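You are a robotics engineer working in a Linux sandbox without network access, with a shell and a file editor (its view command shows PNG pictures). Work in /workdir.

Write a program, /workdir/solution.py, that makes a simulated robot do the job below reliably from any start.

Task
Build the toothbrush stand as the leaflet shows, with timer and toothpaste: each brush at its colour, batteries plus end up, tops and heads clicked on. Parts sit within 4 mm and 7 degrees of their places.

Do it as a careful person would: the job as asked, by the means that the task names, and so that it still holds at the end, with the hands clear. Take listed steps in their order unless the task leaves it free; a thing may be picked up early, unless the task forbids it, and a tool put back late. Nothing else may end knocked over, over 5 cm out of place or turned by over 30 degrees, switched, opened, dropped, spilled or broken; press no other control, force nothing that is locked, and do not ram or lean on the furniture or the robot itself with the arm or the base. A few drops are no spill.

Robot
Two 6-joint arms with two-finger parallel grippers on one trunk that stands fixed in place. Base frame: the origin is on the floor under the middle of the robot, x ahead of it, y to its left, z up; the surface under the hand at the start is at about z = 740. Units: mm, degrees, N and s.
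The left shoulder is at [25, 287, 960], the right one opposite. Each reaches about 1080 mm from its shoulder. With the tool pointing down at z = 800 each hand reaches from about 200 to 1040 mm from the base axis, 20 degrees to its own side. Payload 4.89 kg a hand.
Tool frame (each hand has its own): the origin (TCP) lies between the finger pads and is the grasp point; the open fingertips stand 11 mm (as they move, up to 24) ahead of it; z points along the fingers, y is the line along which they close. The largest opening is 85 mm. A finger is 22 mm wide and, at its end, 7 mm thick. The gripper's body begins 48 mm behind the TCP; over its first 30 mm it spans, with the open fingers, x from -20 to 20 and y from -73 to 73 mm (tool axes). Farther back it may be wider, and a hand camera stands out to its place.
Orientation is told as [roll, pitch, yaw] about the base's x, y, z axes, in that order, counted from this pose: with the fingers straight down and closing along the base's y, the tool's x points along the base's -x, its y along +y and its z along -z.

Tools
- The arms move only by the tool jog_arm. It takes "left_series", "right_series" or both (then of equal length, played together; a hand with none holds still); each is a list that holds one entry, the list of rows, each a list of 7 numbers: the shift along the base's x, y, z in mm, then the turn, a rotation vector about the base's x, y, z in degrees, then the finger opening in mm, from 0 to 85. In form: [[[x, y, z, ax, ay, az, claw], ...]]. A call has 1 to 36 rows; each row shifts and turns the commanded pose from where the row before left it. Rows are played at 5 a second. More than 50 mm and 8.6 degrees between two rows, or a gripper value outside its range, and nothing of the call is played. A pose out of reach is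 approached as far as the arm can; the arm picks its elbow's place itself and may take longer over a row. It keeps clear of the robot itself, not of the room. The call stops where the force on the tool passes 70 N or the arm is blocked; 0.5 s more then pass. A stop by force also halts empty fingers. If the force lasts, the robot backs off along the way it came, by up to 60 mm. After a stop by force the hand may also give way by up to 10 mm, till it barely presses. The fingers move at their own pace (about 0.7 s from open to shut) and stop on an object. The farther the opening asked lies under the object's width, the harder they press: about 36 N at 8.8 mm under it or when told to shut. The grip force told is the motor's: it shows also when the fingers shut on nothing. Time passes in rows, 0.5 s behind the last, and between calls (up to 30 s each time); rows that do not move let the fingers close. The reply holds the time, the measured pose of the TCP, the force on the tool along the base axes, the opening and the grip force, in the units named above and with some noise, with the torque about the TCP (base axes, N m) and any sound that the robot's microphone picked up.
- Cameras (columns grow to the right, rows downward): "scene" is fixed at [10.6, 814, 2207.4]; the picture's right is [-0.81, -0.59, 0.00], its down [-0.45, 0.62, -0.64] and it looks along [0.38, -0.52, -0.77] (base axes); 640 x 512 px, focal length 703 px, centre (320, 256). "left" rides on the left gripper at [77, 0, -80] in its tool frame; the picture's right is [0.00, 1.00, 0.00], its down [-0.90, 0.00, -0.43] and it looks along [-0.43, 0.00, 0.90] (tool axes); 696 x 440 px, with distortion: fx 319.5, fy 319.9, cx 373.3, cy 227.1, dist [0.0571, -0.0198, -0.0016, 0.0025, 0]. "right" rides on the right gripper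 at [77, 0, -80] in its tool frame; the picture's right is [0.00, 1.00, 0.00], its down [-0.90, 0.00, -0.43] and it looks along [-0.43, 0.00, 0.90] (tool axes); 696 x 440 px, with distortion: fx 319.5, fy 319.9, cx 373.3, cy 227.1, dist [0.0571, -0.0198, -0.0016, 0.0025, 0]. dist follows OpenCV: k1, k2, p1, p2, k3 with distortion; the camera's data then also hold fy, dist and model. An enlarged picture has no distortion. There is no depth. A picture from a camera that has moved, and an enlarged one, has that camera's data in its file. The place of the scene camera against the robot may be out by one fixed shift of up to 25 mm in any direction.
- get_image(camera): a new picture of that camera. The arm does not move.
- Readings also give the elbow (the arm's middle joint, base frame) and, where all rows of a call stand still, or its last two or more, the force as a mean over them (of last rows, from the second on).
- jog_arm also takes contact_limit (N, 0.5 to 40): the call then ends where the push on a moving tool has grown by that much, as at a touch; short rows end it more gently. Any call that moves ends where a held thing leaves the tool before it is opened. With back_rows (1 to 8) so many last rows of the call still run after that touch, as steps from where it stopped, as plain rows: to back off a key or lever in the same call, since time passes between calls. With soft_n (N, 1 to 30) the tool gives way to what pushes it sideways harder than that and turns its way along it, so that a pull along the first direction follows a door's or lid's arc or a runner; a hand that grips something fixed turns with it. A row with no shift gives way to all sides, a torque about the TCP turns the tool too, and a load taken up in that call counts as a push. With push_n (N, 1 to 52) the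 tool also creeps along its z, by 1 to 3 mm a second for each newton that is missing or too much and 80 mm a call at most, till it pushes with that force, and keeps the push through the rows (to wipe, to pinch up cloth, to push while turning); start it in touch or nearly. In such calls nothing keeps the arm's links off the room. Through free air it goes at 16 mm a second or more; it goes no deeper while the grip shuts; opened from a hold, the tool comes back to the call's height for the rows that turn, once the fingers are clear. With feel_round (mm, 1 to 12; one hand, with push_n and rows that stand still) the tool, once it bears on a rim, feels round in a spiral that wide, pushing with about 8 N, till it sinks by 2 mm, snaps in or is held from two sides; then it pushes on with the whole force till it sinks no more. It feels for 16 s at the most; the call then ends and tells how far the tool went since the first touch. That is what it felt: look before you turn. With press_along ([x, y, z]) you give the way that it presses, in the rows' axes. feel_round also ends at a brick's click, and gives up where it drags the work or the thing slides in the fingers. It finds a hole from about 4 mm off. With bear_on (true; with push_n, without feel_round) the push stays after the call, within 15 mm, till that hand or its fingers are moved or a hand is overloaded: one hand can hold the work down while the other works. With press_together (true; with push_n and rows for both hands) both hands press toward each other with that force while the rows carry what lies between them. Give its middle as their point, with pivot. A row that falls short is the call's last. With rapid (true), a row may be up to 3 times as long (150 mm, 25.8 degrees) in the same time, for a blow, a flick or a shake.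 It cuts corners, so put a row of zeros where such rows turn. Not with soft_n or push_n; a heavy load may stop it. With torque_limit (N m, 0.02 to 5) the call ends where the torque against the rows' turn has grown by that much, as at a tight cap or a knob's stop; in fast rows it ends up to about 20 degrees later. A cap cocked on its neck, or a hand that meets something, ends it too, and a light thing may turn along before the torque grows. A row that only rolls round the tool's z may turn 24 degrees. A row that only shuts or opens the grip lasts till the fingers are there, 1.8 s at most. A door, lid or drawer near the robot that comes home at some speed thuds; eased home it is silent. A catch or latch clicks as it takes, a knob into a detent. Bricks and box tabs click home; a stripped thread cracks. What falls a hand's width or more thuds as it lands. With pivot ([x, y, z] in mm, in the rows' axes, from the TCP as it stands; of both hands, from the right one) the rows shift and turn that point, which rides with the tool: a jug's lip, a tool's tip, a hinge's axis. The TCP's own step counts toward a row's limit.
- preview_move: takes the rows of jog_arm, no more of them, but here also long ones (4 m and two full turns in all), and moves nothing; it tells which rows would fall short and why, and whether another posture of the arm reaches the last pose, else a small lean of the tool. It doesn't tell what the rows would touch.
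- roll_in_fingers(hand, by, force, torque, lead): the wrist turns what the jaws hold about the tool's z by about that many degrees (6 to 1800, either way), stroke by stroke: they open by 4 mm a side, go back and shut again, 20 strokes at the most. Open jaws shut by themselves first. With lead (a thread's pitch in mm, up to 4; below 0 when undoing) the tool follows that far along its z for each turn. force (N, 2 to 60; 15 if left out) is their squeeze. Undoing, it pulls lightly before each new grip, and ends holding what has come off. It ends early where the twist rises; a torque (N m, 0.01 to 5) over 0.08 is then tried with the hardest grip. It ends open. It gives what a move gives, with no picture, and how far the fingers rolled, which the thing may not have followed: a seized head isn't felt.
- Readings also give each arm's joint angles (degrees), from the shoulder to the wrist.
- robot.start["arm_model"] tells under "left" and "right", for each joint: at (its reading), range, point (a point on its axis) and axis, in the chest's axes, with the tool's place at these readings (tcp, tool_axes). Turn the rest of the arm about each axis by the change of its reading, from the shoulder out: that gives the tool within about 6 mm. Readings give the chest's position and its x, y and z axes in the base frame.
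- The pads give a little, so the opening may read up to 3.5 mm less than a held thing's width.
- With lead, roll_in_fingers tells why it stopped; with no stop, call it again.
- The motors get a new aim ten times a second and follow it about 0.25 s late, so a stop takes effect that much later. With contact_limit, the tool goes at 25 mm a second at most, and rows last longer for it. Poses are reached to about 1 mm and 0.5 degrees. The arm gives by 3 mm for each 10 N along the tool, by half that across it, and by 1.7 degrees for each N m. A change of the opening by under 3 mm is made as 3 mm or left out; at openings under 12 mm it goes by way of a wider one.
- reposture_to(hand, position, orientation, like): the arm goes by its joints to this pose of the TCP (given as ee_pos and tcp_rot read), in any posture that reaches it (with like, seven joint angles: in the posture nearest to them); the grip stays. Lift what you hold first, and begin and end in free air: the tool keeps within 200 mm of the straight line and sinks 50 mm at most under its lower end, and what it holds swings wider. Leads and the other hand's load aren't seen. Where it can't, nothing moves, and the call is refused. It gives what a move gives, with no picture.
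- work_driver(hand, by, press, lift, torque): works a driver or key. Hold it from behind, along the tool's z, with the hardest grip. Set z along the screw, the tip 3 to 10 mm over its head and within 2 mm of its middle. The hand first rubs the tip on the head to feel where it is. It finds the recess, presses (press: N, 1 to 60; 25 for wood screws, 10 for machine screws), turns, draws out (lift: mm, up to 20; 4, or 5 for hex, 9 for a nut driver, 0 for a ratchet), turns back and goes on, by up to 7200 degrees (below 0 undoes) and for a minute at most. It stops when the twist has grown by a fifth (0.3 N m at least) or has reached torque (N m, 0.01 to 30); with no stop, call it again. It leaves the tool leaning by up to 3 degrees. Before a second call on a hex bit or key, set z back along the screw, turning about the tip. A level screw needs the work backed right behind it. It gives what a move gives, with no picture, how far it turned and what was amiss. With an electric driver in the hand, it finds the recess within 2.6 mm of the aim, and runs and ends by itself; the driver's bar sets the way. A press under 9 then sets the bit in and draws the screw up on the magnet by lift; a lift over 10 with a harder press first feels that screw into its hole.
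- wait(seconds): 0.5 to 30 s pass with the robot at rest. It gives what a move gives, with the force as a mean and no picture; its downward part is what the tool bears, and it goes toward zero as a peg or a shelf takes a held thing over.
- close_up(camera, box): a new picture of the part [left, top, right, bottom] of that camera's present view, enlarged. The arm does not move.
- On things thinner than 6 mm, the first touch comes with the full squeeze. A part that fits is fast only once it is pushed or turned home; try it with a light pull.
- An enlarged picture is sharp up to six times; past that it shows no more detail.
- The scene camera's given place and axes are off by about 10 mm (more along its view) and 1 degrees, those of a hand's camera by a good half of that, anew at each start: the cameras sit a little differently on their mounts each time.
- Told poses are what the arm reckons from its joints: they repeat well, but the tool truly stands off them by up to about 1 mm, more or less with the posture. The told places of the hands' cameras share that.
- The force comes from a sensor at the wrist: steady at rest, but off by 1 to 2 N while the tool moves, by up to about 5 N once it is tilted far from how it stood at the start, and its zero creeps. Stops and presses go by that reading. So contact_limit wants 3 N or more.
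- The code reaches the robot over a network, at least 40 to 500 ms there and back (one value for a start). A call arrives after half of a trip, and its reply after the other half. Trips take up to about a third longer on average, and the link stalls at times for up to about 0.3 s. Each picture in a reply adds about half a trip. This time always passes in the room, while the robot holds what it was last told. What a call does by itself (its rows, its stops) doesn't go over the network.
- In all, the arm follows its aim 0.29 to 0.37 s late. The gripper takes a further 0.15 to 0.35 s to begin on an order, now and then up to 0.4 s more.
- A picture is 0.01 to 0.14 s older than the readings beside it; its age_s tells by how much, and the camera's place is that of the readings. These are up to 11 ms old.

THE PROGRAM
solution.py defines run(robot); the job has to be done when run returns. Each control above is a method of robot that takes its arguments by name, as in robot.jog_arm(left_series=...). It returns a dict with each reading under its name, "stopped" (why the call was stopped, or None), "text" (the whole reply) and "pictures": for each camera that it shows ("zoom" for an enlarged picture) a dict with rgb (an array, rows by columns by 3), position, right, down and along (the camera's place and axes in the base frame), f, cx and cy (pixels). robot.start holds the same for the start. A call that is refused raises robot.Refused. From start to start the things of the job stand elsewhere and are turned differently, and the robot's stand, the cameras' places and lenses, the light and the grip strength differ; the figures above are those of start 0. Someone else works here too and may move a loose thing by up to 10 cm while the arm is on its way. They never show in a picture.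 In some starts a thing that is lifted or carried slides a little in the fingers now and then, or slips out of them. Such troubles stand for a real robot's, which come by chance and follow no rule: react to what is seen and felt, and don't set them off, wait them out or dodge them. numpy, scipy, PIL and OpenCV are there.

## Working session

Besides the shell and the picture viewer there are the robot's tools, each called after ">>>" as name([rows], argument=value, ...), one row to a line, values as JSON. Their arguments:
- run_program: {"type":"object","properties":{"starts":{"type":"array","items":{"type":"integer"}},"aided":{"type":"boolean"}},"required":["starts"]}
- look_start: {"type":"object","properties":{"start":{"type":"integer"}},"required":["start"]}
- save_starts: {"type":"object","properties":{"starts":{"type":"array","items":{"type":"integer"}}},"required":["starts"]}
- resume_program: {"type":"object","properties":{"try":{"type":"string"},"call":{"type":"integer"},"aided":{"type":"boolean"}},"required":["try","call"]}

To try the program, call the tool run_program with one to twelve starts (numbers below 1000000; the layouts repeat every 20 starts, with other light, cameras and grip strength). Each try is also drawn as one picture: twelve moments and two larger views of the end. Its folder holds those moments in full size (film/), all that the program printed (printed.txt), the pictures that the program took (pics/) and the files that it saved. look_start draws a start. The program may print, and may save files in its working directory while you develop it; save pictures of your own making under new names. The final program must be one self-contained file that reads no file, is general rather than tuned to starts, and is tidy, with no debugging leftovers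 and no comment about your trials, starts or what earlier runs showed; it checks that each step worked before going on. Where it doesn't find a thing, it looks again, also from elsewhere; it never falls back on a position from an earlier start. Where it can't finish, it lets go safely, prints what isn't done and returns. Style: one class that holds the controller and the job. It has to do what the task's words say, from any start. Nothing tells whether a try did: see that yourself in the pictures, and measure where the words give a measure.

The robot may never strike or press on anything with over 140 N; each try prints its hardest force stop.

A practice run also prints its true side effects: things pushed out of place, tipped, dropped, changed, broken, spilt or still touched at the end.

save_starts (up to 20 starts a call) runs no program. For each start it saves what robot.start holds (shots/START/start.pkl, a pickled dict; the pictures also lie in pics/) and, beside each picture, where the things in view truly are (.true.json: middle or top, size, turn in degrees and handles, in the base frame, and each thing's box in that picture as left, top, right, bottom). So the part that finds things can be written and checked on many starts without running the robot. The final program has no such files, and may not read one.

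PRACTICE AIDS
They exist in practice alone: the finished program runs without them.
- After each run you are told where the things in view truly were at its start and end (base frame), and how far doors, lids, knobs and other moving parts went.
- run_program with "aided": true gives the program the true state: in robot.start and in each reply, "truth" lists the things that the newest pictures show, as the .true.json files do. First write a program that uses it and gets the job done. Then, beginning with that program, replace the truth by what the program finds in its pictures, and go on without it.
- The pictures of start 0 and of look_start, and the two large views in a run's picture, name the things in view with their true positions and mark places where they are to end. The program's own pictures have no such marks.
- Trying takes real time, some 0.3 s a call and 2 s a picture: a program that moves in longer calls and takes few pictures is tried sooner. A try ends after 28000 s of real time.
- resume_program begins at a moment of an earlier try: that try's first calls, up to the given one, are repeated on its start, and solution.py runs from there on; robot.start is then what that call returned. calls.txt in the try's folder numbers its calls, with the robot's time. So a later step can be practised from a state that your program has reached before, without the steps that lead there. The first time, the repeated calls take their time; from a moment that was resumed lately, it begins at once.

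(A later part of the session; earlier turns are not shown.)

```bash
cd /workdir; ls; ls dev; wc -l dev/p*.py dev/hooks.py; cat dev/mk.py; cat /tmp/drop.py; cat brief.sh last.sh
```

```text
brief.sh
dev
last.sh
mont.py
pics
runs
shots
show_truth.py
solution.py
start0
t2.py
ba.py
ba2.py
base.py
cal_l_cam.pkl
cal_l_tcp.pkl
cal_r_cam.pkl
cal_r_tcp.pkl
cams7.pkl
col.py
e1.py
e2.py
e3.py
e4.py
fit0.py
hooks.py
mk.py
off.py
offb.py
p1_models.py
p2_vision.py
p3_control.py
p4_job.py
r2.py
r3.py
rect.py
t_cal.py
t_find.py
t_search.py
x1.py
x2.py
  357 dev/p1_models.py
  467 dev/p2_vision.py
  296 dev/p3_control.py
  456 dev/p4_job.py
   96 dev/hooks.py
 1672 total
#!/usr/bin/env python
"""mk.py [final] [stop=N] [state=file] [verbose=N] [views=0]"""
import sys,os,base64,zlib
H=os.path.dirname(os.path.abspath(__file__))
s=''.join(open(f'{H}/{p}.py').read() for p in ('p1_models','p2_vision','p3_control','p4_job'))
if 'final' not in sys.argv:
    s+=open(H+'/hooks.py').read()
    for a in sys.argv[1:]:
        k,v=a.split('=')
        if k=='stop': s+=f"_OPT['stop_after']={v}\n"
        if k=='verbose': s+=f"_OPT['verbose']={v}\n"
        if k=='views': s+=f"_OPT['save_views']={v}\n"
        if k=='state': s+=f"_OPT['state']={base64.b64encode(zlib.compress(open(v,'rb').read()))!r}\n"
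        if k=='only': s+=f"_OPT['only']=[{v}]\n"
        if k=='add': s+=open(v).read()
open(H+'/../solution.py','w').write(s); compile(s,'solution.py','exec')
_DROP = {0: 0, 1: 25, 5: 25, 13: 25, 17: 25, 18: 30}
_mb = StandBuilder.measure_both
def _mb2(s, part):
    i = [p is part for p in s.parts].index(True)
    if i in _DROP:
        tilt = _DROP.pop(i); rng = np.random.default_rng(int(abs(s.tool()[0, 3]) * 10))
        there = s.plan_fit(s.hand, part, s.grip); here = np.r_[s.command[:3, 3], s.angles]
        if there is not None:
            aim = here + (there - here) * rng.uniform(0.2, 0.6); aim[4] = -tilt
            aim[2] = s.clear_heights([aim], 20)[0] + rng.uniform(0, 20)
            try: s.travel(aim)
            except NoWay: pass
            keep = s.opening; h = s.hand
            s.robot.jog_arm(**{h + '_series': [[[0, 0, 0, 0, 0, 0, s.width + 20]] * 3]})
            s.robot.jog_arm(**{h + '_series': [[[0, 0, 30, 0, 0, 0, s.width + 20]] * 3]}); s.command = shift(z=90) @ s.command
            print('DROPPED', name(part), 'from', aim)
            s.follow([s.command])
    return _mb(s, part)
StandBuilder.measure_both = _mb2
#!/bin/bash
# troubles of runs, with the line of the take they belong to
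for d in "$@"; do echo "### $d"; grep -v '^ *$' $d/printed.txt | grep -v '^   #' | grep -v '^  grip' | grep -v '^  f[0-9]' | grep -v '^  calibrate' | awk '/^== take/{t=$0; next} /INSERT/{ins=ins " " substr($2,1,2) $5; next} /found line/{if ($0 ~ /NONE/) print; next} {if(t!=""){print t; t=""} print}  END{print "INS" ins}' | cut -c1-${W:-200}; done
#!/bin/bash
d=${1:-$(ls -d /workdir/runs/* | tail -1)}; echo $d
grep -v '^ *$' $d/printed.txt | sed -e 's/stopped in row \([0-9]*\) ([a-z]* hand): the force on the tool changed by as much.*/TOUCH row \1/' -e "s/{'contact_limit': \([0-9.]*\)}/cl\1/" -e 's/  */ /g' | cut -c1-${W:-200}
```

```bash
cd /workdir; cat dev/p1_models.py
```

```text
"""Build the toothbrush stand that the leaflet shows, with two arms and their hand cameras.

Parts are found by matching coloured models to survey pictures and measured by fitting the
models' edges to close-ups. Each is measured again in the fingers, fitted by touch and checked.
Units are mm, degrees and N. A pose is a 4 x 4 matrix. A part's frame has its origin in the
middle of its foot and z up; the stand's x runs from red to blue and its dots face -y.
"""
import contextlib
import itertools
import re
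from types import SimpleNamespace

import cv2
import numpy as np
from scipy.interpolate import interp1d
from scipy.optimize import least_squares
from scipy.spatial.transform import Rotation

HANDS = ("left", "right")
COLOURS = ("red", "yellow", "green", "blue")
SLOTS = dict(zip(COLOURS, (-82.5, -27.5, 27.5, 82.5)))
HUES = {"red": (3, 9), "orange": (22, 5.5), "wood": (31, 7), "yellow": (47, 8), "green": (120, 28),
        "teal": (176, 17), "blue": (216, 14), "purple": (265, 22)}
TABLE = 740.0
RACK_HEIGHT = 12.0
DOT_Y = -29.55
CAMERA_PLACE = np.array([77.0, 0.0, -80.0])
CAMERA_AXES = np.array([[0.0, -0.9027, -0.4303], [1.0, 0.0, 0.0], [0.0, -0.4303, 0.9027]])
TOOL_DOWN = np.diag([-1.0, 1.0, -1.0, 1.0])
OPEN, ROOMY = 85.0, 15.0
MARGINS = (16.0, 8.0)  # how much wider than a part the fingers open to take it: if there is room, and if not
JOINT_MARGINS = np.array([8, 8, 0, 11, 8, 8, 3])
REACH = 1050.0
CRUISE = TABLE + 310  # the height at which a hand carries any part over the finished brushes
ARM_RADII = np.array([80] * 7 + [50])  # along the forearm, at the wrist and at the flange
ROW_SHIFT, CARRY_SHIFT, ROW_TURN = 46.0, 32.0, 8.0
CLEARANCE = 20.0
RUN_UP = np.array([3, 3, 6, 0, 0, 1.5])
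TOUCH, FIRM = 4.0, 40.0
FOUND = 0.22
ATTEMPTS = 10
SCAN_OFFSETS = (0.0, -70.0, 70.0)
PARKED = {"left": np.array([480.0, 520.0, 1100.0, 0.0, 0.0]), "right": np.array([480.0, -520.0, 1100.0, 0.0, 0.0])}
SURVEY = {"left": [(460, 60), (670, 60), (670, 360), (460, 360)],
          "right": [(460, -460), (670, -460), (670, -200), (460, -200)]}
CALIBRATION = [(0, 290, -80, -15), (-50, 270, -10, -42), (50, 270, 0, -5), (0, 290, 80, -15), (50, 250, 30, -30),
               (-40, 330, 0, -20)]  # place along the stand, distance, yaw, tilt
# By kind: the fingertips' height on the part, its width there, how far under its width the fingers are
# sent, and the way from first meeting its host to its seat. A battery drops the last of that way.
HANDLING = {kind: SimpleNamespace(tips=tips, width=width, bite=bite, depth=depth, drop=7.5 * (kind == "battery"),
                                  clicks=kind in ("top", "head"))
            for kind, (tips, width, bite, depth) in {
                "liner": (21.5, 40, OPEN, 20), "barrel": (30, 23, OPEN, 28), "battery": (32, 14.2, OPEN, 38),
                "top": (16, 23, OPEN, 20), "head": (48, 10.5, OPEN, 18), "timer": (60, 25, 6, 20),
                "paste": (105, 7, 7, 20)}.items()}
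DROOPS = {"top": 1.0, "head": 1.0, "paste": 7.5}  # how far a lying part's axis dips
LEAFLET_AXES = np.array([[0.492, 0.0, 0.870], [0.0, 1.0, 0.0]])
RAY_STEPS = np.r_[0.8, 1.5, 2.5, np.arange(4.0, 130.0, 3.5)]


# ---------------------------------------------------------------- geometry

def shift(x=0.0, y=0.0, z=0.0):
    pose = np.eye(4)
    pose[:3, 3] = x, y, z
    return pose


def turn(x=0.0, y=0.0, z=0.0):
    """The pose that turns by this rotation vector."""
    pose = np.eye(4)
    pose[:3, :3] = cv2.Rodrigues(np.radians([x, y, z]))[0]
    return pose


def twist(six):
    return shift(*six[:3]) @ turn(*six[3:])


def difference(goal, pose):
    """The shift and the rotation vector, in the base's axes, that take a pose to the goal."""
    rotation = Rotation.from_matrix(goal[:3, :3] @ pose[:3, :3].T)
    return np.r_[goal[:3, 3] - pose[:3, 3], rotation.as_rotvec(degrees=True)]


def advance(pose, six):
    return shift(*pose[:3, 3] + six[:3]) @ turn(*six[3:]) @ shift(*-pose[:3, 3]) @ pose


def inverse(pose):
    return np.linalg.inv(pose)


def apply(pose, points):
    return np.asarray(points, float) @ pose[:3, :3].T + pose[:3, 3]


def unit(vectors):
    return vectors / np.maximum(np.linalg.norm(vectors, axis=-1, keepdims=True), 1e-9)


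def wrap(angle):
    return (angle + 180.0) % 360.0 - 180.0


def bearing(vector):
    return float(np.degrees(np.arctan2(vector[1], vector[0])))


def lean(pose):
    """The angle between a pose's z and the vertical."""
    return float(np.degrees(np.arccos(np.clip(pose[2, 2], -1.0, 1.0))))


def tool_pose(aim):
    """The pose of an aim: x, y, z, the yaw that the camera looks toward, and the fingers' tilt to that side."""
    return shift(*aim[:3]) @ turn(z=aim[3]) @ turn(y=-aim[4]) @ TOOL_DOWN


def tool_angles(pose):
    return np.array([bearing(pose[:3, 1]) - 90, np.degrees(np.arctan2(-pose[2, 0], -pose[2, 2]))])


def eased(rows):
    """Shares of a way that takes so many rows at full speed, with a soft start and end."""
    time = np.linspace(0, 1, int(np.ceil(1.5 * rows + 0.8)) + 1)[1:]
    return time ** 2 * (3 - 2 * time)


def stairs(start, end, step):
    """Heights from below the start down to the end, at most a step apart."""
    return list(np.linspace(start, end, int(np.ceil(max(start - end, 0) / step)) + 1)[1:])


def straight(start, goal):
    """The poses, a row each, of the straight way to a goal."""
    way = difference(goal, start)
    rows = max(np.linalg.norm(way[:3]) / ROW_SHIFT, np.linalg.norm(way[3:]) / ROW_TURN)
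    return [advance(start, share * way) for share in eased(rows)]


def grid(*axes):
    return np.array(list(itertools.product(*axes)), float)


def ramp(values, low, high):
    return np.clip((values - low) / (high - low), 0.0, 1.0)


# ---------------------------------------------------------------- models

def circle(z, radius, x=0.0, y=0.0, count=40):
    """Points of a level circle, each followed by its tangent."""
    angle = (np.arange(count) + 0.5) * 2 * np.pi / count
    cos, sin = np.cos(angle), np.sin(angle)
    return np.c_[x + radius * cos, y + radius * sin, z + 0 * cos, -sin, cos, 0 * cos]


def line(start, end, count):
    """Points of a straight edge, each followed by its tangent."""
    start, end = np.array(start, float), np.array(end, float)
    along = (np.arange(count)[:, None] + 0.5) / count
    return np.c_[start + along * (end - start), np.tile(unit(end - start), (count, 1))]


def rectangle(z, half_x, half_y, corner=3.0):
    sides = []
    for side in (-1, 1):
        sides.append(line([corner - half_x, side * half_y, z], [half_x - corner, side * half_y, z], 40))
        sides.append(line([side * half_x, corner - half_y, z], [side * half_x, half_y - corner, z], 14))
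    return np.vstack(sides)


def section(z, half_x, paint, half_y=None, y=0.0, power=2.0):
    """A level cut through a part, a superellipse; its paint holds up to the next cut."""
    return (z, half_x, half_x if half_y is None else half_y, y, power), paint


def loft(sections, edges, *marks):
    """A part's model: surface samples, sharp edges, and the middles of its coloured marks."""
    rows = np.array([row for row, _ in sections], float)
    paints = [paint for _, paint in sections]
    closed = np.vstack([rows[0] * [1, 0, 0, 1, 1], rows, rows[-1] * [1, 0, 0, 1, 1]])
    angle = (np.arange(48) + 0.5) * np.pi / 24
    cos, sin = np.cos(angle), np.sin(angle)

    def ring(z, half_x, half_y, y, power):
        scale = (np.abs(cos) ** power + np.abs(sin) ** power) ** (-1 / power)
        return np.c_[half_x * scale * cos, y + half_y * scale * sin, z + 0 * cos]

    points, rises, labels = [], [], []
    for low, high, paint in zip(closed, closed[1:], paints[:1] + paints):
        low, high = ring(*low), ring(*high)
        count = int(np.ceil(np.linalg.norm(high - low, axis=1).max() / 2.5))
        for step in range(count):
            points.append(low + (step + 0.5) / count * (high - low))
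            rises.append((high - low) / count)
            labels.append(paint)
    points, rises = np.array(points), np.array(rises)
    faces = np.cross(np.roll(points, -1, 1) - np.roll(points, 1, 1), rises) / 2
    return SimpleNamespace(
        rows=rows, height=rows[-1, 0], points=points, rises=unit(rises), faces=faces,
        paints=np.repeat(np.array(labels)[:, None], len(angle), 1), edges=np.vstack(edges),
        cloud=np.vstack([points[::2, ::4].reshape(-1, 3), points[-1, :1]]),
        marks=np.array(marks, float), is_round=bool(np.all(rows[:, 1] == rows[:, 2])))


def slab(half_x, half_y, height, edges):
    """The model of a box, which is measured by the sharp edges of its top alone."""
    xs, ys = (np.linspace(-half, half, int(half / 4) + 1) for half in (half_x, half_y))
    return SimpleNamespace(
        rows=np.array([[z, half_x, half_y, 0.0, 30.0] for z in (0.0, height)]), height=height,
        points=None, edges=np.vstack(edges), cloud=grid(xs, ys, [0, height / 2, height]), is_round=False)


MODELS = {
    "stand": slab(175, 40, 26, [rectangle(26, 110.5, 20.55), circle(26, 13.95, -143), circle(26, 17.55, 143)]
                  + [circle(26, 5.57, x, DOT_Y, 24) for x in SLOTS.values()]),
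    "liner": slab(110, 20, 32, [rectangle(31.3, 109.6, 19.6, 6)]
                  + [circle(32, 13.15, x) for x in SLOTS.values()]),
    "barrel": loft([section(0, 11.5, "own"), section(50, 11.5, "own"), section(50, 9.25, "own"),
                    section(58, 9.25, "own")],
                   [circle(0.4, 11.3), circle(50, 11.5), circle(58, 9.25), circle(58, 8.1)], (0, 0, 33)),
    "battery": loft([section(0, 7.1, "own"), section(34.5, 7.1, "white"), section(48.7, 7.1, "any"),
                     section(48.7, 2.5, "any"), section(50.3, 2.5, "any")],
                    [circle(0.3, 7.1), circle(34.5, 7.1), circle(48.7, 7.1)], (0, 0, 17)),
    "top": loft([section(0, 11.5, "white"), section(22, 11.5, "own"), section(40, 11.4, "white"),
                 section(57, 9.2, "white"), section(65, 7.0, "white"), section(65, 1.6, "any"),
                 section(82, 1.6, "any"), section(83, 0.8, "any")],
                [circle(0, 11.5), circle(22, 11.5), circle(40, 11.4), circle(65, 7.0)], (0, 0, 31)),
    "head": loft([section(0, 6.5, "white"), section(2, 6.5, "own"), section(11, 6.5, "white"),
                  section(19, 6.5, "white"), section(30, 4.5, "white"), section(52, 3.7, "white")]
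                 + [section(z, 4.2, paint, 7, -4.5, 6)
                    for z, paint in [(52, "white"), (58.5, "any"), (65, "white"), (71.3, "white")]]
                 + [section(71.3, 5.25, "white", 2.5, 0, 4), section(74, 4.9, "white", 2.1, 0, 4)],
                 [circle(0, 6.5), circle(2, 6.5), circle(11, 6.5), line([-3.5, 2.2, 73.6], [3.5, 2.2, 73.6], 10)]
                 + [line([x, -11, 70], [x, -3, 70], 8) for x in (-4.2, 4.2)]
                 + [line([x, 0, 60], [x, 0, 72], 6) for x in (-5.25, 5.25)]
                 + [line([-4, -11.5, z], [4, -11.5, z], 6) for z in (58.5, 65)],
                 (0, 0, 6.5), (0, -9, 62)),
    "timer": loft([section(0, 12.5, "own"), section(12, 12.5, "own"), section(12, 11.7, "any"),
                   section(73, 11.7, "any"), section(73, 12.5, "own"), section(85, 12.5, "own")],
                  [circle(0.4, 12.3), circle(12, 12.5), circle(73, 12.5), circle(84.6, 12.3)], (0, 0, 82)),
    "paste": loft([section(0, 16, "own"), section(20, 16, "any"), section(20, 15.6, "white"),
                   section(35, 17, "white", 14.1), section(57, 19, "label", 11.2), section(76, 20.6, "white", 8.2),
                   section(113, 24, "white", 1.3), section(120, 24, "white", 1.2, 0, 4)],
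                  [circle(0.4, 15.9), circle(20, 15.6)] + [line([-23, y, 120], [23, y, 120], 20) for y in (-1.1, 1.1)],
                  (0, 0, 10), (0, 0, 66)),
}
RACK = np.vstack([grid(np.linspace(-90, 90, 19), np.linspace(-25, 25, 6), [0]), grid([-66, -22, 22, 66], [0], [10, 20])])
MODELS["head"].paints[(MODELS["head"].paints == "any") & (MODELS["head"].points[..., 1] < -3)] = "tuft"
MODELS["paste"].paints[(MODELS["paste"].paints == "label") & (abs(MODELS["paste"].points[..., 0]) < 12)] = "own"


def new_thing(kind, colour=None, host=None, seat=None):
    """A thing that has not been found yet; it belongs at the pose seat in the frame of its host."""
    return SimpleNamespace(kind=kind, colour=colour, model=MODELS[kind], handling=HANDLING.get(kind),
                           pose=None, host=host, seat=seat, fitted=False)


def moved(thing, pose):
    return SimpleNamespace(**{**vars(thing), "pose": pose})


def spins(part, step):
    """The turns about its own axis that leave a part the same."""
    return range(0, 360, step if part.model.is_round else 360 if part.kind == "head" else 180)


def name(part):
    if part.kind == "battery":
        return f"the battery of the {part.host.colour} brush"
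    return f"the {part.colour} {part.kind}" if part.colour in COLOURS else f"the {part.kind}"


def inside(thing, points, skin=0.35):
    """Which points lie deeper than the skin within a thing."""
    local, rows = apply(inverse(thing.pose), points), thing.model.rows
    z = local[..., 2]
    half_x, half_y, y, power = (np.interp(z, rows[:, 0], rows[:, k]) for k in range(1, 5))
    across = np.abs(local[..., 0]) / np.maximum(half_x - skin, 0.01)
    deep = np.abs(local[..., 1] - y) / np.maximum(half_y - skin, 0.01)
    within = np.minimum(across, 2) ** power + np.minimum(deep, 2) ** power < 1
    return within & (z > skin) & (z < thing.model.height - skin)


def cloud(thing):
    return apply(thing.pose, thing.model.cloud)


def middle(thing):
    return apply(thing.pose, [0, 0, thing.model.height / 2])


def fingertip(opening):
    """How far the fingertips stand ahead of the TCP; the fingers swing on 57 mm links."""
    return np.sqrt(57.15 ** 2 - (opening / 2 - 6.2) ** 2) - 32.6


def hand_boxes(opening):
    """The hand as boxes (low and high corner) in the tool frame; the first six are the fingers."""
    tip, gap = fingertip(opening), opening / 2
    finger = [[-11, gap, tip - 38, 11, gap + 7.5, tip], [-9, gap + 7, tip - 42, 9, gap + 13.5, tip - 6],
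              [-16, gap + 2, tip - 66, 16, gap + 33, tip - 39]]
    mirrored = [[x0, -y1, z0, x1, -y0, z1] for x0, y0, z0, x1, y1, z1 in finger]
    links = max(56.0, gap + 34)
    body = [[-20, -links, -70, 20, links, -46], [-20, -links - 11, -103, 20, links + 11, -58],
            [-38, -38, -330, 38, 38, -102], [-56, -19, -121, -30, 19, -82], [38, -22, -127, 99, 22, -82]]
    return np.array(finger + mirrored + body, float).reshape(-1, 2, 3)


def width_between(part, tool):
    """A part's width between the pads of a hand at this pose."""
    surface = part.model.cloud if part.model.points is None else part.model.points.reshape(-1, 3)
    x, y, z = apply(inverse(tool) @ part.pose, surface).T
    reached = (np.abs(x) < 11) & (z < fingertip(part.handling.width)) & (z > -14)
    return float(np.ptp(y[reached])) if reached.any() else part.handling.width


def box_gap(boxes, points):
    """The least distance from the points to the boxes."""
    beyond = np.maximum(np.maximum(boxes[:, :1] - points, points - boxes[:, 1:]), 0.0)
    return float(np.sqrt((beyond ** 2).sum(-1).min())) if len(points) else np.inf


def nearby(points, place):
    return points[np.linalg.norm(points - place, axis=1) < 300]


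def bounds(thing):
    """A list with the box around a thing, in its own frame."""
    return np.array([[thing.model.cloud.min(0), thing.model.cloud.max(0)]])


def box_free(thing, obstacles):
    """Whether the obstacles keep well clear of the box around a thing."""
    return box_gap(bounds(thing), apply(inverse(thing.pose), nearby(obstacles, middle(thing)))) > 10


def underside(pose, boxes):
    """The height of the lowest corner of boxes that are given in the frame of a pose."""
    return pose[2, 3] + (boxes * pose[2, :3]).min(1).sum(1).min()


def lift_to_clear(pose, boxes, points, margin):
    """How far boxes, given in the frame of a pose, must rise to be over the points and the table by a margin."""
    points = points[np.linalg.norm(points[:, :2] - pose[:2, 3], axis=1) < 150 + 2 * min(lean(pose), 180 - lean(pose))]
    local, up = apply(inverse(pose), points), pose[2, :3] + 1e-9
    first, second = (local - boxes[:, :1] + margin) / up, (local - boxes[:, 1:] - margin) / up
    enter, leave = np.minimum(first, second).max(-1), np.maximum(first, second).min(-1)
    return leave[enter < leave].max(initial=TABLE + 1.4 * margin - underside(pose, boxes))


def line_gap(start, end, points):
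    """The least distance from the points to a straight stretch."""
    share = np.clip((points - start) @ (end - start) / np.sum((end - start) ** 2), 0, 1)
    return float(np.linalg.norm(points - start - share[:, None] * (end - start), axis=1).min(initial=np.inf))
```

```bash
cd /workdir; cat dev/p2_vision.py
```

```text
# ---------------------------------------------------------------- pictures

def make_view(picture, tool, opening, camera):
    """An undistorted picture with its tool pose; camera holds the hand's mount and table grey."""
    return SimpleNamespace(rgb=picture["rgb"], focal=picture["f"], tool=tool, opening=opening, camera=camera,
                           centre=np.array([picture["cx"], picture["cy"]]) - 0.5, maps={},
                           smooth=cv2.GaussianBlur(picture["rgb"].astype(np.float32), (0, 0), 0.9))


def table_grey(views):
    """The table's colour in these pictures: that of most of their colourless pixels."""
    pixels = np.vstack([view.rgb[60:280:4, 100:600:4].reshape(-1, 3) for view in views]).astype(float)
    return np.median(pixels[(pixels.min(1) > 0.72 * pixels.max(1)) & (pixels.max(1) > 40)], axis=0)


def mount_pose(error):
    """The camera's pose in the tool frame, given the six errors of its mount."""
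    nominal = shift(*CAMERA_PLACE)
    nominal[:3, :3] = CAMERA_AXES
    return nominal @ twist(error)


def eye(view):
    return apply(view.tool, view.camera.mount[:3, 3])


def project(view, points):
    local = apply(inverse(view.tool @ view.camera.mount), points)
    return local[..., :2] / np.maximum(local[..., 2:], 1.0) * view.focal + view.centre


def rays(view, pixels):
    flat = (np.asarray(pixels, float) - view.centre) / view.focal
    return unit(np.concatenate([flat, np.ones_like(flat[..., :1])], -1) @ (view.tool @ view.camera.mount)[:3, :3].T)


def at_height(view, pixels, z):
    """Where the rays through these pixels cross the level z."""
    way, start = rays(view, pixels), eye(view)
    return start + way * (z - start[2]) / np.minimum(way[..., 2:], -0.05)


def sample(image, pixels, mode=cv2.INTER_LINEAR):
    pixels = pixels.astype(np.float32)
    return cv2.remap(image, pixels[..., 0], pixels[..., 1], mode)


def behind_fingers(view, points, margin):
    boxes = hand_boxes(view.opening)[:7] + np.array([-margin, margin])[:, None]
    start = apply(inverse(view.tool), points)
    way = view.camera.mount[:3, 3] - start + 1e-9
    low, high = (boxes[:, :1] - start) / way, (boxes[:, 1:] - start) / way
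    enter, leave = np.minimum(low, high).max(-1), np.maximum(low, high).min(-1)
    return ((enter < leave) & (leave > 0)).any(0)


def hidden(view, points, things, steps=RAY_STEPS):
    """Which points the things hide from the camera."""
    path = points[:, None] + unit(eye(view) - points)[:, None] * steps[:, None]
    result = np.zeros(len(points), bool)
    for thing in things:
        if len(points) and np.linalg.norm(path[::4, ::4] - middle(thing), axis=-1).min() < \
                thing.model.height / 2 + thing.model.rows[:, 1].max() + 15:
            result |= inside(thing, path).any(1)
    return result


def colour_maps(view):
    """How surely (0 to 255) each pixel shows each colour, or "white", or is "clear" of the fingers."""
    if not view.maps:
        height, width = view.rgb.shape[:2]
        pixels = grid(np.linspace(0, height, 56), np.linspace(0, width, 88))[:, ::-1]
        free = ~behind_fingers(view, eye(view) + 300 * rays(view, pixels), 3.0)
        maps = {"clear": cv2.resize(free.reshape(56, 88).astype(np.float32), (width, height)) * view.rgb.any(-1)}
        balanced = view.smooth * (0.47 / view.camera.grey).astype(np.float32)
        hue, saturation, value = cv2.split(cv2.cvtColor(balanced, cv2.COLOR_RGB2HSV))
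        maps["white"] = ramp(saturation, 0.3, 0.2) * (0.3 * ramp(value, 0.22, 0.32) + 0.7 * ramp(value, 0.5, 0.62))
        for colour, (centre, spread) in HUES.items():
            faintest = 0.33 if centre < 60 else 0.2
            maps[colour] = (ramp(np.abs(wrap(hue - centre)), 1.3 * spread, 0.8 * spread) * ramp(value, 0.03, 0.08)
                            * ramp(saturation, faintest - 0.08, faintest + 0.08))
        view.maps = {colour: (255 * values).astype(np.uint8) for colour, values in maps.items()}
    return view.maps


def shade(view, colour, pixels):
    return sample(colour_maps(view)[colour], pixels) / np.float32(255)


def blobs(view, colour):
    """The middles of a colour's patches, in pixels."""
    mask = (np.minimum(colour_maps(view)[colour], colour_maps(view)["clear"]) > 127).astype(np.uint8)
    _, _, stats, centres = cv2.connectedComponentsWithStats(mask)
    side = np.sqrt(stats[1:, cv2.CC_STAT_AREA]) / view.focal
    return centres[1:][(side > 0.008) & (side < 0.45)]


# ---------------------------------------------------------------- finding things by their colours

def magnification(view, point):
    """Pixels to the mm at a point; 0 if it lies outside the picture."""
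    size = np.array(view.rgb.shape[1::-1])
    in_picture = np.all(np.abs(project(view, point) - size / 2) < size / 2 + 30)
    return in_picture * view.focal / np.linalg.norm(point - eye(view))


def likeness(views, thing, moves, others=()):
    """How well the pictures show a part's colours (0 to 1) after each of these shifts."""
    model, pick = thing.model, (slice(None, None, 2), slice(None, None, 4))
    points = apply(thing.pose, model.points[pick].reshape(-1, 3))
    faces, paints = model.faces[pick].reshape(-1, 3) @ thing.pose[:3, :3].T, model.paints[pick].ravel()
    light = 0.3 + 0.7 * ramp(unit(faces)[:, 2], 0.2, 0.8)
    centre = apply(thing.pose, model.marks[0])
    halo = centre + circle(0, model.rows[0, 1] + 12, count=12)[:, :3]
    shown = {paint: np.zeros(len(moves)) for paint in {"own", "tuft", "white"} & set(paints) | {"halo"}}
    seen = {paint: np.zeros(len(moves)) for paint in shown}
    for view in views:
        detail = magnification(view, centre) ** 2
        if not detail:
            continue
        area = (faces * unit(eye(view) - points)).sum(1)
        area[area > 0] *= ~hidden(view, points[area > 0], [thing, *others], RAY_STEPS[::2])
        for paint in shown:
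            chosen = (area > 0) & (paints == paint)
            spots, weights = (halo, np.ones(len(halo))) if paint == "halo" else (points[chosen], area[chosen])
            if len(spots):
                pixels = project(view, spots + moves[:, None])
                weights = shade(view, "clear", pixels) * weights * detail
                values = shade(view, "white" if paint == "white" else thing.colour, pixels)
                if paint == "white":
                    values = np.minimum(values / light[chosen], 1.0)
                shown[paint] += (weights * values).sum(1)
                seen[paint] += weights.sum(1)
    share = {paint: shown[paint] / (seen[paint] + 1.5) for paint in shown}
    if "tuft" in share:
        share["own"] = 0.5 * share["own"] + 0.5 * share["tuft"] + 0.1 * share["own"] * 1.5 / (seen["tuft"] + 1.5)
    return share["own"] * share.get("white", 1.0) * (1 - share["halo"] ** 2)


def tint(views, colour, points):
    """The share of the pictures that show a colour at any of the points, among those that see them."""
    shown = seen = 0.0
    for view in views:
        pixels = project(view, points[None])
        clear = shade(view, "clear", pixels) * magnification(view, points.mean(0)) ** 2
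        shown += (clear * shade(view, colour, pixels)).max()
        seen += clear.mean()
    return shown / (seen + 0.05)


def erase(views, colours, points):
    """Takes colours out of the pictures within the outline of the points, as a known thing explains them."""
    for view, colour in itertools.product(views, colours):
        hull = cv2.convexHull(np.clip(project(view, points), -5000, 5000).astype(np.int32))
        cv2.fillConvexPoly(colour_maps(view)[colour], hull, 0)
        cv2.polylines(colour_maps(view)[colour], [hull], True, 0, 5)


def explain(views, thing):
    """Takes a known thing's colour out of the pictures; green has a yellow fringe against wood."""
    if thing.colour:
        erase(views, [thing.colour] + ["yellow"] * (thing.colour == "green"), cloud(thing))


def rest_poses(kind, tumbled):
    """How a part rests at the start, or, if it may have tumbled, also lying and on top of other things."""
    model, poses = MODELS[kind], []
    yaws = [0] if model.is_round else range(0, 360 if kind == "head" else 180, 30)
    rolls = {"paste": [90], "head": [0, 90, 180, 270]}.get(kind, [0])
    for floor in (0, 14, 32) if tumbled else [RACK_HEIGHT * (kind == "head")]:
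        poses += [shift(z=TABLE + floor) @ turn(z=yaw) for yaw in yaws]
        if tumbled or kind == "top":
            poses += [shift(z=TABLE + floor + model.rows[0, 1]) @ turn(z=heading) @ turn(y=90 + DROOPS.get(kind, 0))
                      @ turn(z=roll) for heading in range(0, 360, 20) for roll in rolls]
    return poses


def climb(views, thing, others, free=False):
    """Shifts and turns a part to where its colours fit best; if free, it may also rise and tip. Gives that fit."""
    score, upright = 0.0, lean(thing.pose) < 10
    for step, swing in [(3.0, 15.0)] * 2 * free + [(2.5, 10.0), (1.5, 5.0), (0.7, 2.5)]:
        moves = grid(*[np.arange(-2, 3) * step] * 2, np.arange(-free, free + 1) * step)
        axes = [] if thing.model.is_round and upright else [np.array([0, 0, 1.0])]
        axes += [unit(np.cross(thing.pose[:3, 2], [0, 0, 1]))] if free and not upright else []
        pivot, trials = shift(*apply(thing.pose, thing.model.marks[0])), []
        for angles in [np.zeros(3)] + [side * swing * axis for axis in axes for side in (-1, 1)]:
            trial = moved(thing, pivot @ turn(*angles) @ inverse(pivot) @ thing.pose)
            scores = likeness(views, trial, moves, others)
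            trials.append((scores.max(), shift(*moves[scores.argmax()]) @ trial.pose))
        score, thing.pose = max(trials, key=lambda trial: trial[0])
    return score


def judge(views, thing, others, free=False):
    """Refines a guess at a part's pose by colours and then by edges; gives how well both bear it out."""
    colours = climb(views, thing, others, free)
    nearest = sorted(views, key=lambda view: -magnification(view, middle(thing)))[:4]
    spread = np.array([1.5, 1.5, 1.5, 4, 4, 4]) * [1, 1, free, *[free and lean(thing.pose) > 10] * 2, 1] + 0.01
    return colours ** 0.5 * fit_edges(nearest, thing, spread, others=others) if colours > 0.1 else 0.0


def search_part(views, part, others, rests, area, scenery, free):
    """The best match, as (score, pose), for a part in any of these rest poses at any patch of its colour.

    Patches outside the area are passed over, and so are those that the scenery, older pictures, also shows.
    """
    if not views:
        return 0.0, None
    trials, moves = [], grid(*[np.arange(-8, 9, 4.0)] * 2, [0])
    patches = [(view, blobs(view, part.colour)) for view in views]
    for mark in part.model.marks:
        for height, poses in itertools.groupby(rests, lambda pose: round(apply(pose, [0, 0, mark[2]])[2])):
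            poses = list(poses)
            seeds = np.vstack([at_height(view, pixels, height) for view, pixels in patches])
            while len(seeds):
                near = np.linalg.norm(seeds - seeds[0], axis=1) < 10
                seed, seeds = seeds[near].mean(0), seeds[~near]
                if (depth_within(area, seed) < 0 or np.hypot(*seed[:2]) > REACH or any(inside(other, seed) for other in others)
                        or tint(views, part.colour, seed + moves) < 0.3 or tint(scenery, part.colour, seed + moves) > 0.5):
                    continue
                guesses = [moved(part, shift(*(seed - apply(pose, mark))[:2]) @ pose) for pose in poses]
                scores = np.array([likeness(views, guess, moves) for guess in guesses])
                order = np.argsort(-scores.max(1))
                reversed_ones = [k for k in order if np.sum(poses[k][:3, :3] * poses[order[0]][:3, :3]) < 0]
                for k in [order[0], *reversed_ones[:1]]:
                    trials.append((scores[k].max(), moved(part, shift(*moves[scores[k].argmax()]) @ guesses[k].pose)))
    trials = sorted(trials, key=lambda trial: -trial[0])[:5]
    results = [(judge(views, trial, others, free), trial.pose) for score, trial in trials if score > 0.4 * trials[0][0]]
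    return max(results, key=lambda result: result[0], default=(0.0, None))


def overhead(views, colour, z, area=None):
    """A plan of the workplace at the level z (rows along x, 2 mm each): where the pictures show a colour."""
    xs, ys = np.meshgrid(np.arange(150.0, 1150.0, 2), np.arange(-900.0, 900.0, 2), indexing="ij")
    points, shown, seen = np.stack([xs, ys, np.full_like(xs, z)], -1), 0.0, 0.0
    for view in views:
        pixels = project(view, points)
        weight = shade(view, "clear", pixels) * (400 / np.linalg.norm(points - eye(view), axis=-1)) ** 2
        shown, seen = shown + weight * shade(view, colour, pixels), seen + weight
    plan = (shown / (seen + 0.02)).astype(np.float32)
    if area is not None:
        plan *= cv2.fillConvexPoly(np.zeros_like(plan), ((area - points[0, 0, :2]) / 2)[..., ::-1].astype(np.int32), 1.0)
    return plan, points


def match_plan(plan, points, pattern, half, yaws):
    """The score and level pose at which a pattern, a function of local x and y, fits a plan best."""
    xs, ys = np.meshgrid(*[np.arange(-half, half + 1, 2.0)] * 2, indexing="ij")
    results = []
    for yaw in yaws:
        cos, sin = np.cos(np.radians(yaw)), np.sin(np.radians(yaw))
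        kernel = pattern(cos * xs + sin * ys, cos * ys - sin * xs).astype(np.float32)
        kernel = np.where(kernel > 0, kernel / kernel[kernel > 0].sum(), kernel / -kernel[kernel < 0].sum())
        fit = cv2.filter2D(plan, -1, kernel, borderType=cv2.BORDER_REPLICATE)
        place = points[np.unravel_index(fit.argmax(), fit.shape)]
        results.append((float(fit.max()), shift(*place) @ turn(z=yaw)))
    return max(results, key=lambda result: result[0])


def search_liner(views):
    """The liner: a white bar with darker holes and a darker surround."""
    def pattern(x, y):
        hole = np.min([np.hypot(x - slot, y) for slot in SLOTS.values()], 0)
        outside = np.maximum(abs(x) - 110, abs(y) - 20)
        return 1.0 * ((outside < -2) & (hole > 14)) - 3.0 * (hole < 12) - 1.0 * ((outside > 3) & (outside < 12))
    plan, points = overhead(views, "white", TABLE + 32)
    score, pose = match_plan(plan, points, pattern, 126, range(0, 180, 3))
    return score, shift(z=-32) @ pose


def search_leaflet(views, others):
    """The foot of the leaflet: a long white edge that faces the robot."""
    def pattern(x, y):
        return 1.0 * ((abs(y) < 205) & (x > 2) & (x < 60)) - 1.0 * (
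            ((abs(y) < 205) & (x < -2) & (x > -24)) | ((abs(abs(y) - 245) < 15) & (abs(x - 15) < 15)))
    plan, points = overhead(views, "white", TABLE + 3)
    for other in others:
        plan[inside(other, points + [0, 0, 10], -25.0)] = 0.3
    return match_plan(np.maximum(plan, 0.3), points, pattern, 266, range(-60, 61, 3))


def search_table(views):
    """The outline of the table's top: the hull of the largest colourless patch."""
    plan, points = overhead(views, "white", TABLE)
    mask = cv2.morphologyEx((plan > 0.2).astype(np.uint8), cv2.MORPH_OPEN, np.ones((9, 9), np.uint8))
    _, labels, stats, _ = cv2.connectedComponentsWithStats(mask)
    patch = labels == 1 + stats[1:, cv2.CC_STAT_AREA].argmax()
    return cv2.convexHull(points[patch][:, :2].astype(np.float32))


def depth_within(hull, point):
    """How far a point lies inside an outline."""
    return cv2.pointPolygonTest(hull, (float(point[0]), float(point[1])), True)


def search_rack(views, area, last):
    """The rack: of the two wooden bars, the one near its last pose, or at first the one with the white heads on it."""
    def pattern(x, y):
        outside = np.maximum(abs(x) - 90, abs(y) - 23)
        return 1.0 * (outside < -2) - 1.0 * ((outside > 5) & (outside < 14))
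    plan, points = overhead(views, "wood", TABLE + RACK_HEIGHT, area)
    white, bars = overhead(views, "white", TABLE + RACK_HEIGHT + 66)[0], []
    for _ in range(2):
        score, pose = match_plan(plan, points, pattern, 110, range(0, 180, 4))
        local = np.abs(apply(inverse(pose), points))
        plan[(local[..., 0] < 100) & (local[..., 1] < 35)] = 0.0
        heads = np.percentile(white[(local[..., 0] < 75) & (local[..., 1] < 12)], 90)
        bars.append((heads if last is None else score - np.linalg.norm(pose[:2, 3] - last[:2, 3]) / 300, pose))
    return max(bars, key=lambda bar: bar[0])[1]


def search_stand(views):
    """The stand, from its row of dots: every two dots suggest a pose that the others must bear out."""
    dots = np.array([[x, DOT_Y, 26.0] for x in SLOTS.values()])
    between = np.array([[x, y, 26.0] for x in (-143, -110, -55, 0, 55, 110, 143) for y in (DOT_Y, -DOT_Y)])
    best = (0.0, None)
    for view in views:
        spots = [at_height(view, blobs(view, colour), TABLE + 26) for colour in COLOURS]
        for i, j in itertools.combinations(range(4), 2):
            for first, second in itertools.product(spots[i], spots[j]):
                if abs(np.linalg.norm(second - first) / (dots[j, 0] - dots[i, 0]) - 1) > 0.07:
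                    continue
                pose = (shift(*(first + second) / 2) @ turn(z=bearing(second - first))
                        @ shift(*-(dots[i] + dots[j]) / 2))
                misses = [np.linalg.norm(seen - dot, axis=1).min(initial=99.0)
                          for seen, dot in zip(spots, apply(pose, dots))]
                stone = shade(view, "white", project(view, apply(pose, between))[None]).mean()
                score = float(np.mean(ramp(np.array(misses), 7.0, 1.0)) * (0.5 + 0.5 * stone))
                best = max(best, (score, pose), key=lambda result: result[0])
    return best


def search_patches(views, colour, area):
    """Points on each flat thing of a colour that is wider than any part."""
    plan, points = overhead(views, colour, TABLE + 14, area)
    mask = cv2.morphologyEx((plan > 0.4).astype(np.uint8), cv2.MORPH_CLOSE, np.ones((7, 7), np.uint8))
    mask = cv2.morphologyEx(mask, cv2.MORPH_OPEN, cv2.getStructuringElement(cv2.MORPH_ELLIPSE, (17, 17)))
    count, labels, stats, _ = cv2.connectedComponentsWithStats(mask)
    return [points[::3, ::3][labels[::3, ::3] == label] + [0, 0, 4] for label in range(1, count)
            if stats[label, cv2.CC_STAT_AREA] > 800]


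# ---------------------------------------------------------------- measuring things by their edges

def outline(view, thing, others):
    """The visible points of a thing's edges and silhouette, and their tangents."""
    model, edges = thing.model, thing.model.edges
    if model.points is not None:
        facing = (model.faces * (apply(inverse(thing.pose), eye(view)) - model.points)).sum(-1)
        after = np.roll(facing, -1, 1)
        level, k = np.nonzero((facing * after < 0) & (np.abs(model.rises[..., 2]) > 0.5))
        share = (facing[level, k] / (facing[level, k] - after[level, k]))[:, None]
        points = (1 - share) * model.points[level, k] + share * np.roll(model.points, -1, 1)[level, k]
        edges = np.vstack([edges, np.c_[points, model.rises[level, k]]])
    points, tangents = apply(thing.pose, edges[:, :3]), edges[:, 3:] @ thing.pose[:3, :3].T
    pixels, size = project(view, points), np.array(view.rgb.shape[1::-1])
    keep = np.all((pixels > 5) & (pixels < size - 6), axis=1) & ~behind_fingers(view, points, 0.7)
    keep[keep] = ~hidden(view, points[keep], [thing, *others])
    return points[keep], tangents[keep]


def edge_profiles(view, points, tangents, reach):
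    """How sharply the picture changes across each outline point, up to reach mm to either side."""
    pixels = project(view, points)
    along = unit(project(view, points + 0.05 * tangents) - pixels)
    normals = along[:, ::-1] * [-1, 1]
    scale = view.focal / apply(inverse(view.tool @ view.camera.mount), points.mean(0))[2]
    half = int(max(2.5, reach * scale) * 2) + 2
    steps = np.arange(-half, half + 1) * 0.5
    across = pixels[:, None] + steps[:, None] * normals[:, None]
    colours = sum(sample(view.smooth, across + side * along[:, None], cv2.INTER_CUBIC) for side in (-1.5, 0, 1.5))
    sharpness = np.linalg.norm(colours[:, 2:] - colours[:, :-2], axis=-1) * 40 / view.camera.grey.mean()
    return SimpleNamespace(points=points, pixels=pixels, normals=normals, scale=scale,
                           steps=steps[1:-1], sharpness=sharpness)


def nearest_edges(profiles, expected, width):
    """For each profile, the place in pixels of the likeliest edge near the expected one, or NaN."""
    left, centre, right = (profiles.sharpness[:, k:k + len(profiles.steps) - 2] for k in range(3))
    places = profiles.steps[1:-1] + 0.25 * (left - right) / np.minimum(left - 2 * centre + right, -1e-6)
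    merit = np.sqrt(np.minimum(centre, 25)) * np.exp(-((places - expected[:, None]) / width) ** 2)
    merit = np.where((centre > left) & (centre >= right) & (centre > 2.5), merit, 0.0)
    return np.where(merit.max(1) > 0.1, places[np.arange(len(places)), merit.argmax(1)], np.nan)


def fit_edges(views, thing, spread, pivot=None, others=(), reach=3.0):
    """Moves a thing so that its outline lies on the pictures' edges; gives the share that does.

    spread holds the expected error of its pose, as three shifts and three turns of the pivot pose.
    """
    pivot = shift(*middle(thing)) if pivot is None else pivot
    start, spread, error, share = thing.pose, np.array(spread, float), np.zeros(6), 0.0
    for stage, span in enumerate((reach, reach / 2, 1.0, 0.7)):
        found = []
        for view in views:
            points, tangents = outline(view, thing, others)
            if len(points) > 8:
                profiles = edge_profiles(view, points, tangents, span)
                nudged = [apply(pivot @ twist(0.01 * axis) @ inverse(pivot), points) for axis in np.eye(6)]
                profiles.slopes = ((project(view, np.array(nudged)) - profiles.pixels) * profiles.normals).sum(-1).T * 100
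                found.append(profiles)
        if not found:
            return 0.0
        step = best_guess(found, spread, reach) if stage == 0 else np.zeros(6)
        slopes = np.vstack([profiles.slopes / profiles.scale for profiles in found])
        for width in (1.0, 0.7, 0.5, 0.5):
            gaps = np.concatenate([nearest_edges(p, p.slopes @ step, max(1.5, width * p.scale)) / p.scale for p in found])
            weights = np.nan_to_num(1 / (1 + ((gaps - slopes @ step) / (0.4 * width)) ** 2)) / 0.5 ** 2
            step = np.linalg.solve((slopes.T * weights) @ slopes + np.diag(spread ** -2),
                                   (slopes.T * weights) @ np.nan_to_num(gaps) - error / spread ** 2)
        error += step
        thing.pose = pivot @ twist(error) @ inverse(pivot) @ start
        limit = np.concatenate([np.full(len(p.points), max(0.35, 0.7 / p.scale)) for p in found])
        share = float(np.mean(np.abs(gaps - slopes @ step) < limit))
    return share


def best_guess(found, spread, reach):
    """Of many random small moves, the one that lays the most outline points on edges."""
    guesses = np.random.default_rng(0).normal(size=(3000, 6)) * np.minimum(spread, [reach / 2] * 3 + [2 * reach] * 3)
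    guesses[:1000] *= 0.4
    merit = 0.0
    for profiles in found:
        edges = np.sqrt(np.minimum(profiles.sharpness, 16))
        edges[:, [0, -1]] = edges.mean()
        index = np.clip(np.rint((guesses @ profiles.slopes.T - profiles.steps[0]) * 2), 0, edges.shape[1] - 1)
        merit = merit + edges[np.arange(len(edges)), index.astype(int)].sum(1)
    return guesses[np.argmax(merit)]


def calibrate(views, stand):
    """Finds a hand camera's mount and the stand's pose from pictures of the stand.

    Gives the share of the stand's edges that the worst picture bears out; 0 if too few show it.
    """
    camera, start, solution = views[0].camera, stand.pose, np.zeros(10)
    spread = np.array([6, 6, 6, 0.7, 0.7, 0.7, 50, 50, 0.6, 50])

    def set_up(values):
        camera.mount = mount_pose(values[:6])
        stand.pose = shift(*values[6:9]) @ shift(z=TABLE - start[2, 3]) @ start @ turn(z=values[9])

    def misses(values):
        set_up(values)
        return [((project(view, apply(stand.pose, local)) - seen) * normals).sum(-1) / scale
                for view, local, seen, normals, scale in matches]

    matches = []
    for view in views:
        alone = moved(stand, search_stand([view])[1])
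        if alone.pose is None or np.abs(difference(alone.pose, start)).max() > 30 or \
                fit_edges([view], alone, [3, 3, 10, 1.5, 1.5, 1.5], reach=4.0) < 0.5:
            continue
        profiles = edge_profiles(view, *outline(view, alone, ()), 1.0)
        gaps = nearest_edges(profiles, np.zeros(len(profiles.points)), 2.0)
        good = np.isfinite(gaps)
        seen = profiles.pixels[good] + gaps[good, None] * profiles.normals[good]
        matches.append((view, apply(inverse(alone.pose), profiles.points[good]), seen,
                        profiles.normals[good], profiles.scale))
    if len(matches) < 4:
        return 0.0
    for loss in ("linear", "cauchy"):
        solution = least_squares(lambda values: np.concatenate([*misses(values), values / spread]),
                                 solution, loss=loss, f_scale=0.4).x
    return float(np.median([np.mean(np.abs(gaps) < 0.6) for gaps in misses(solution)]))
```

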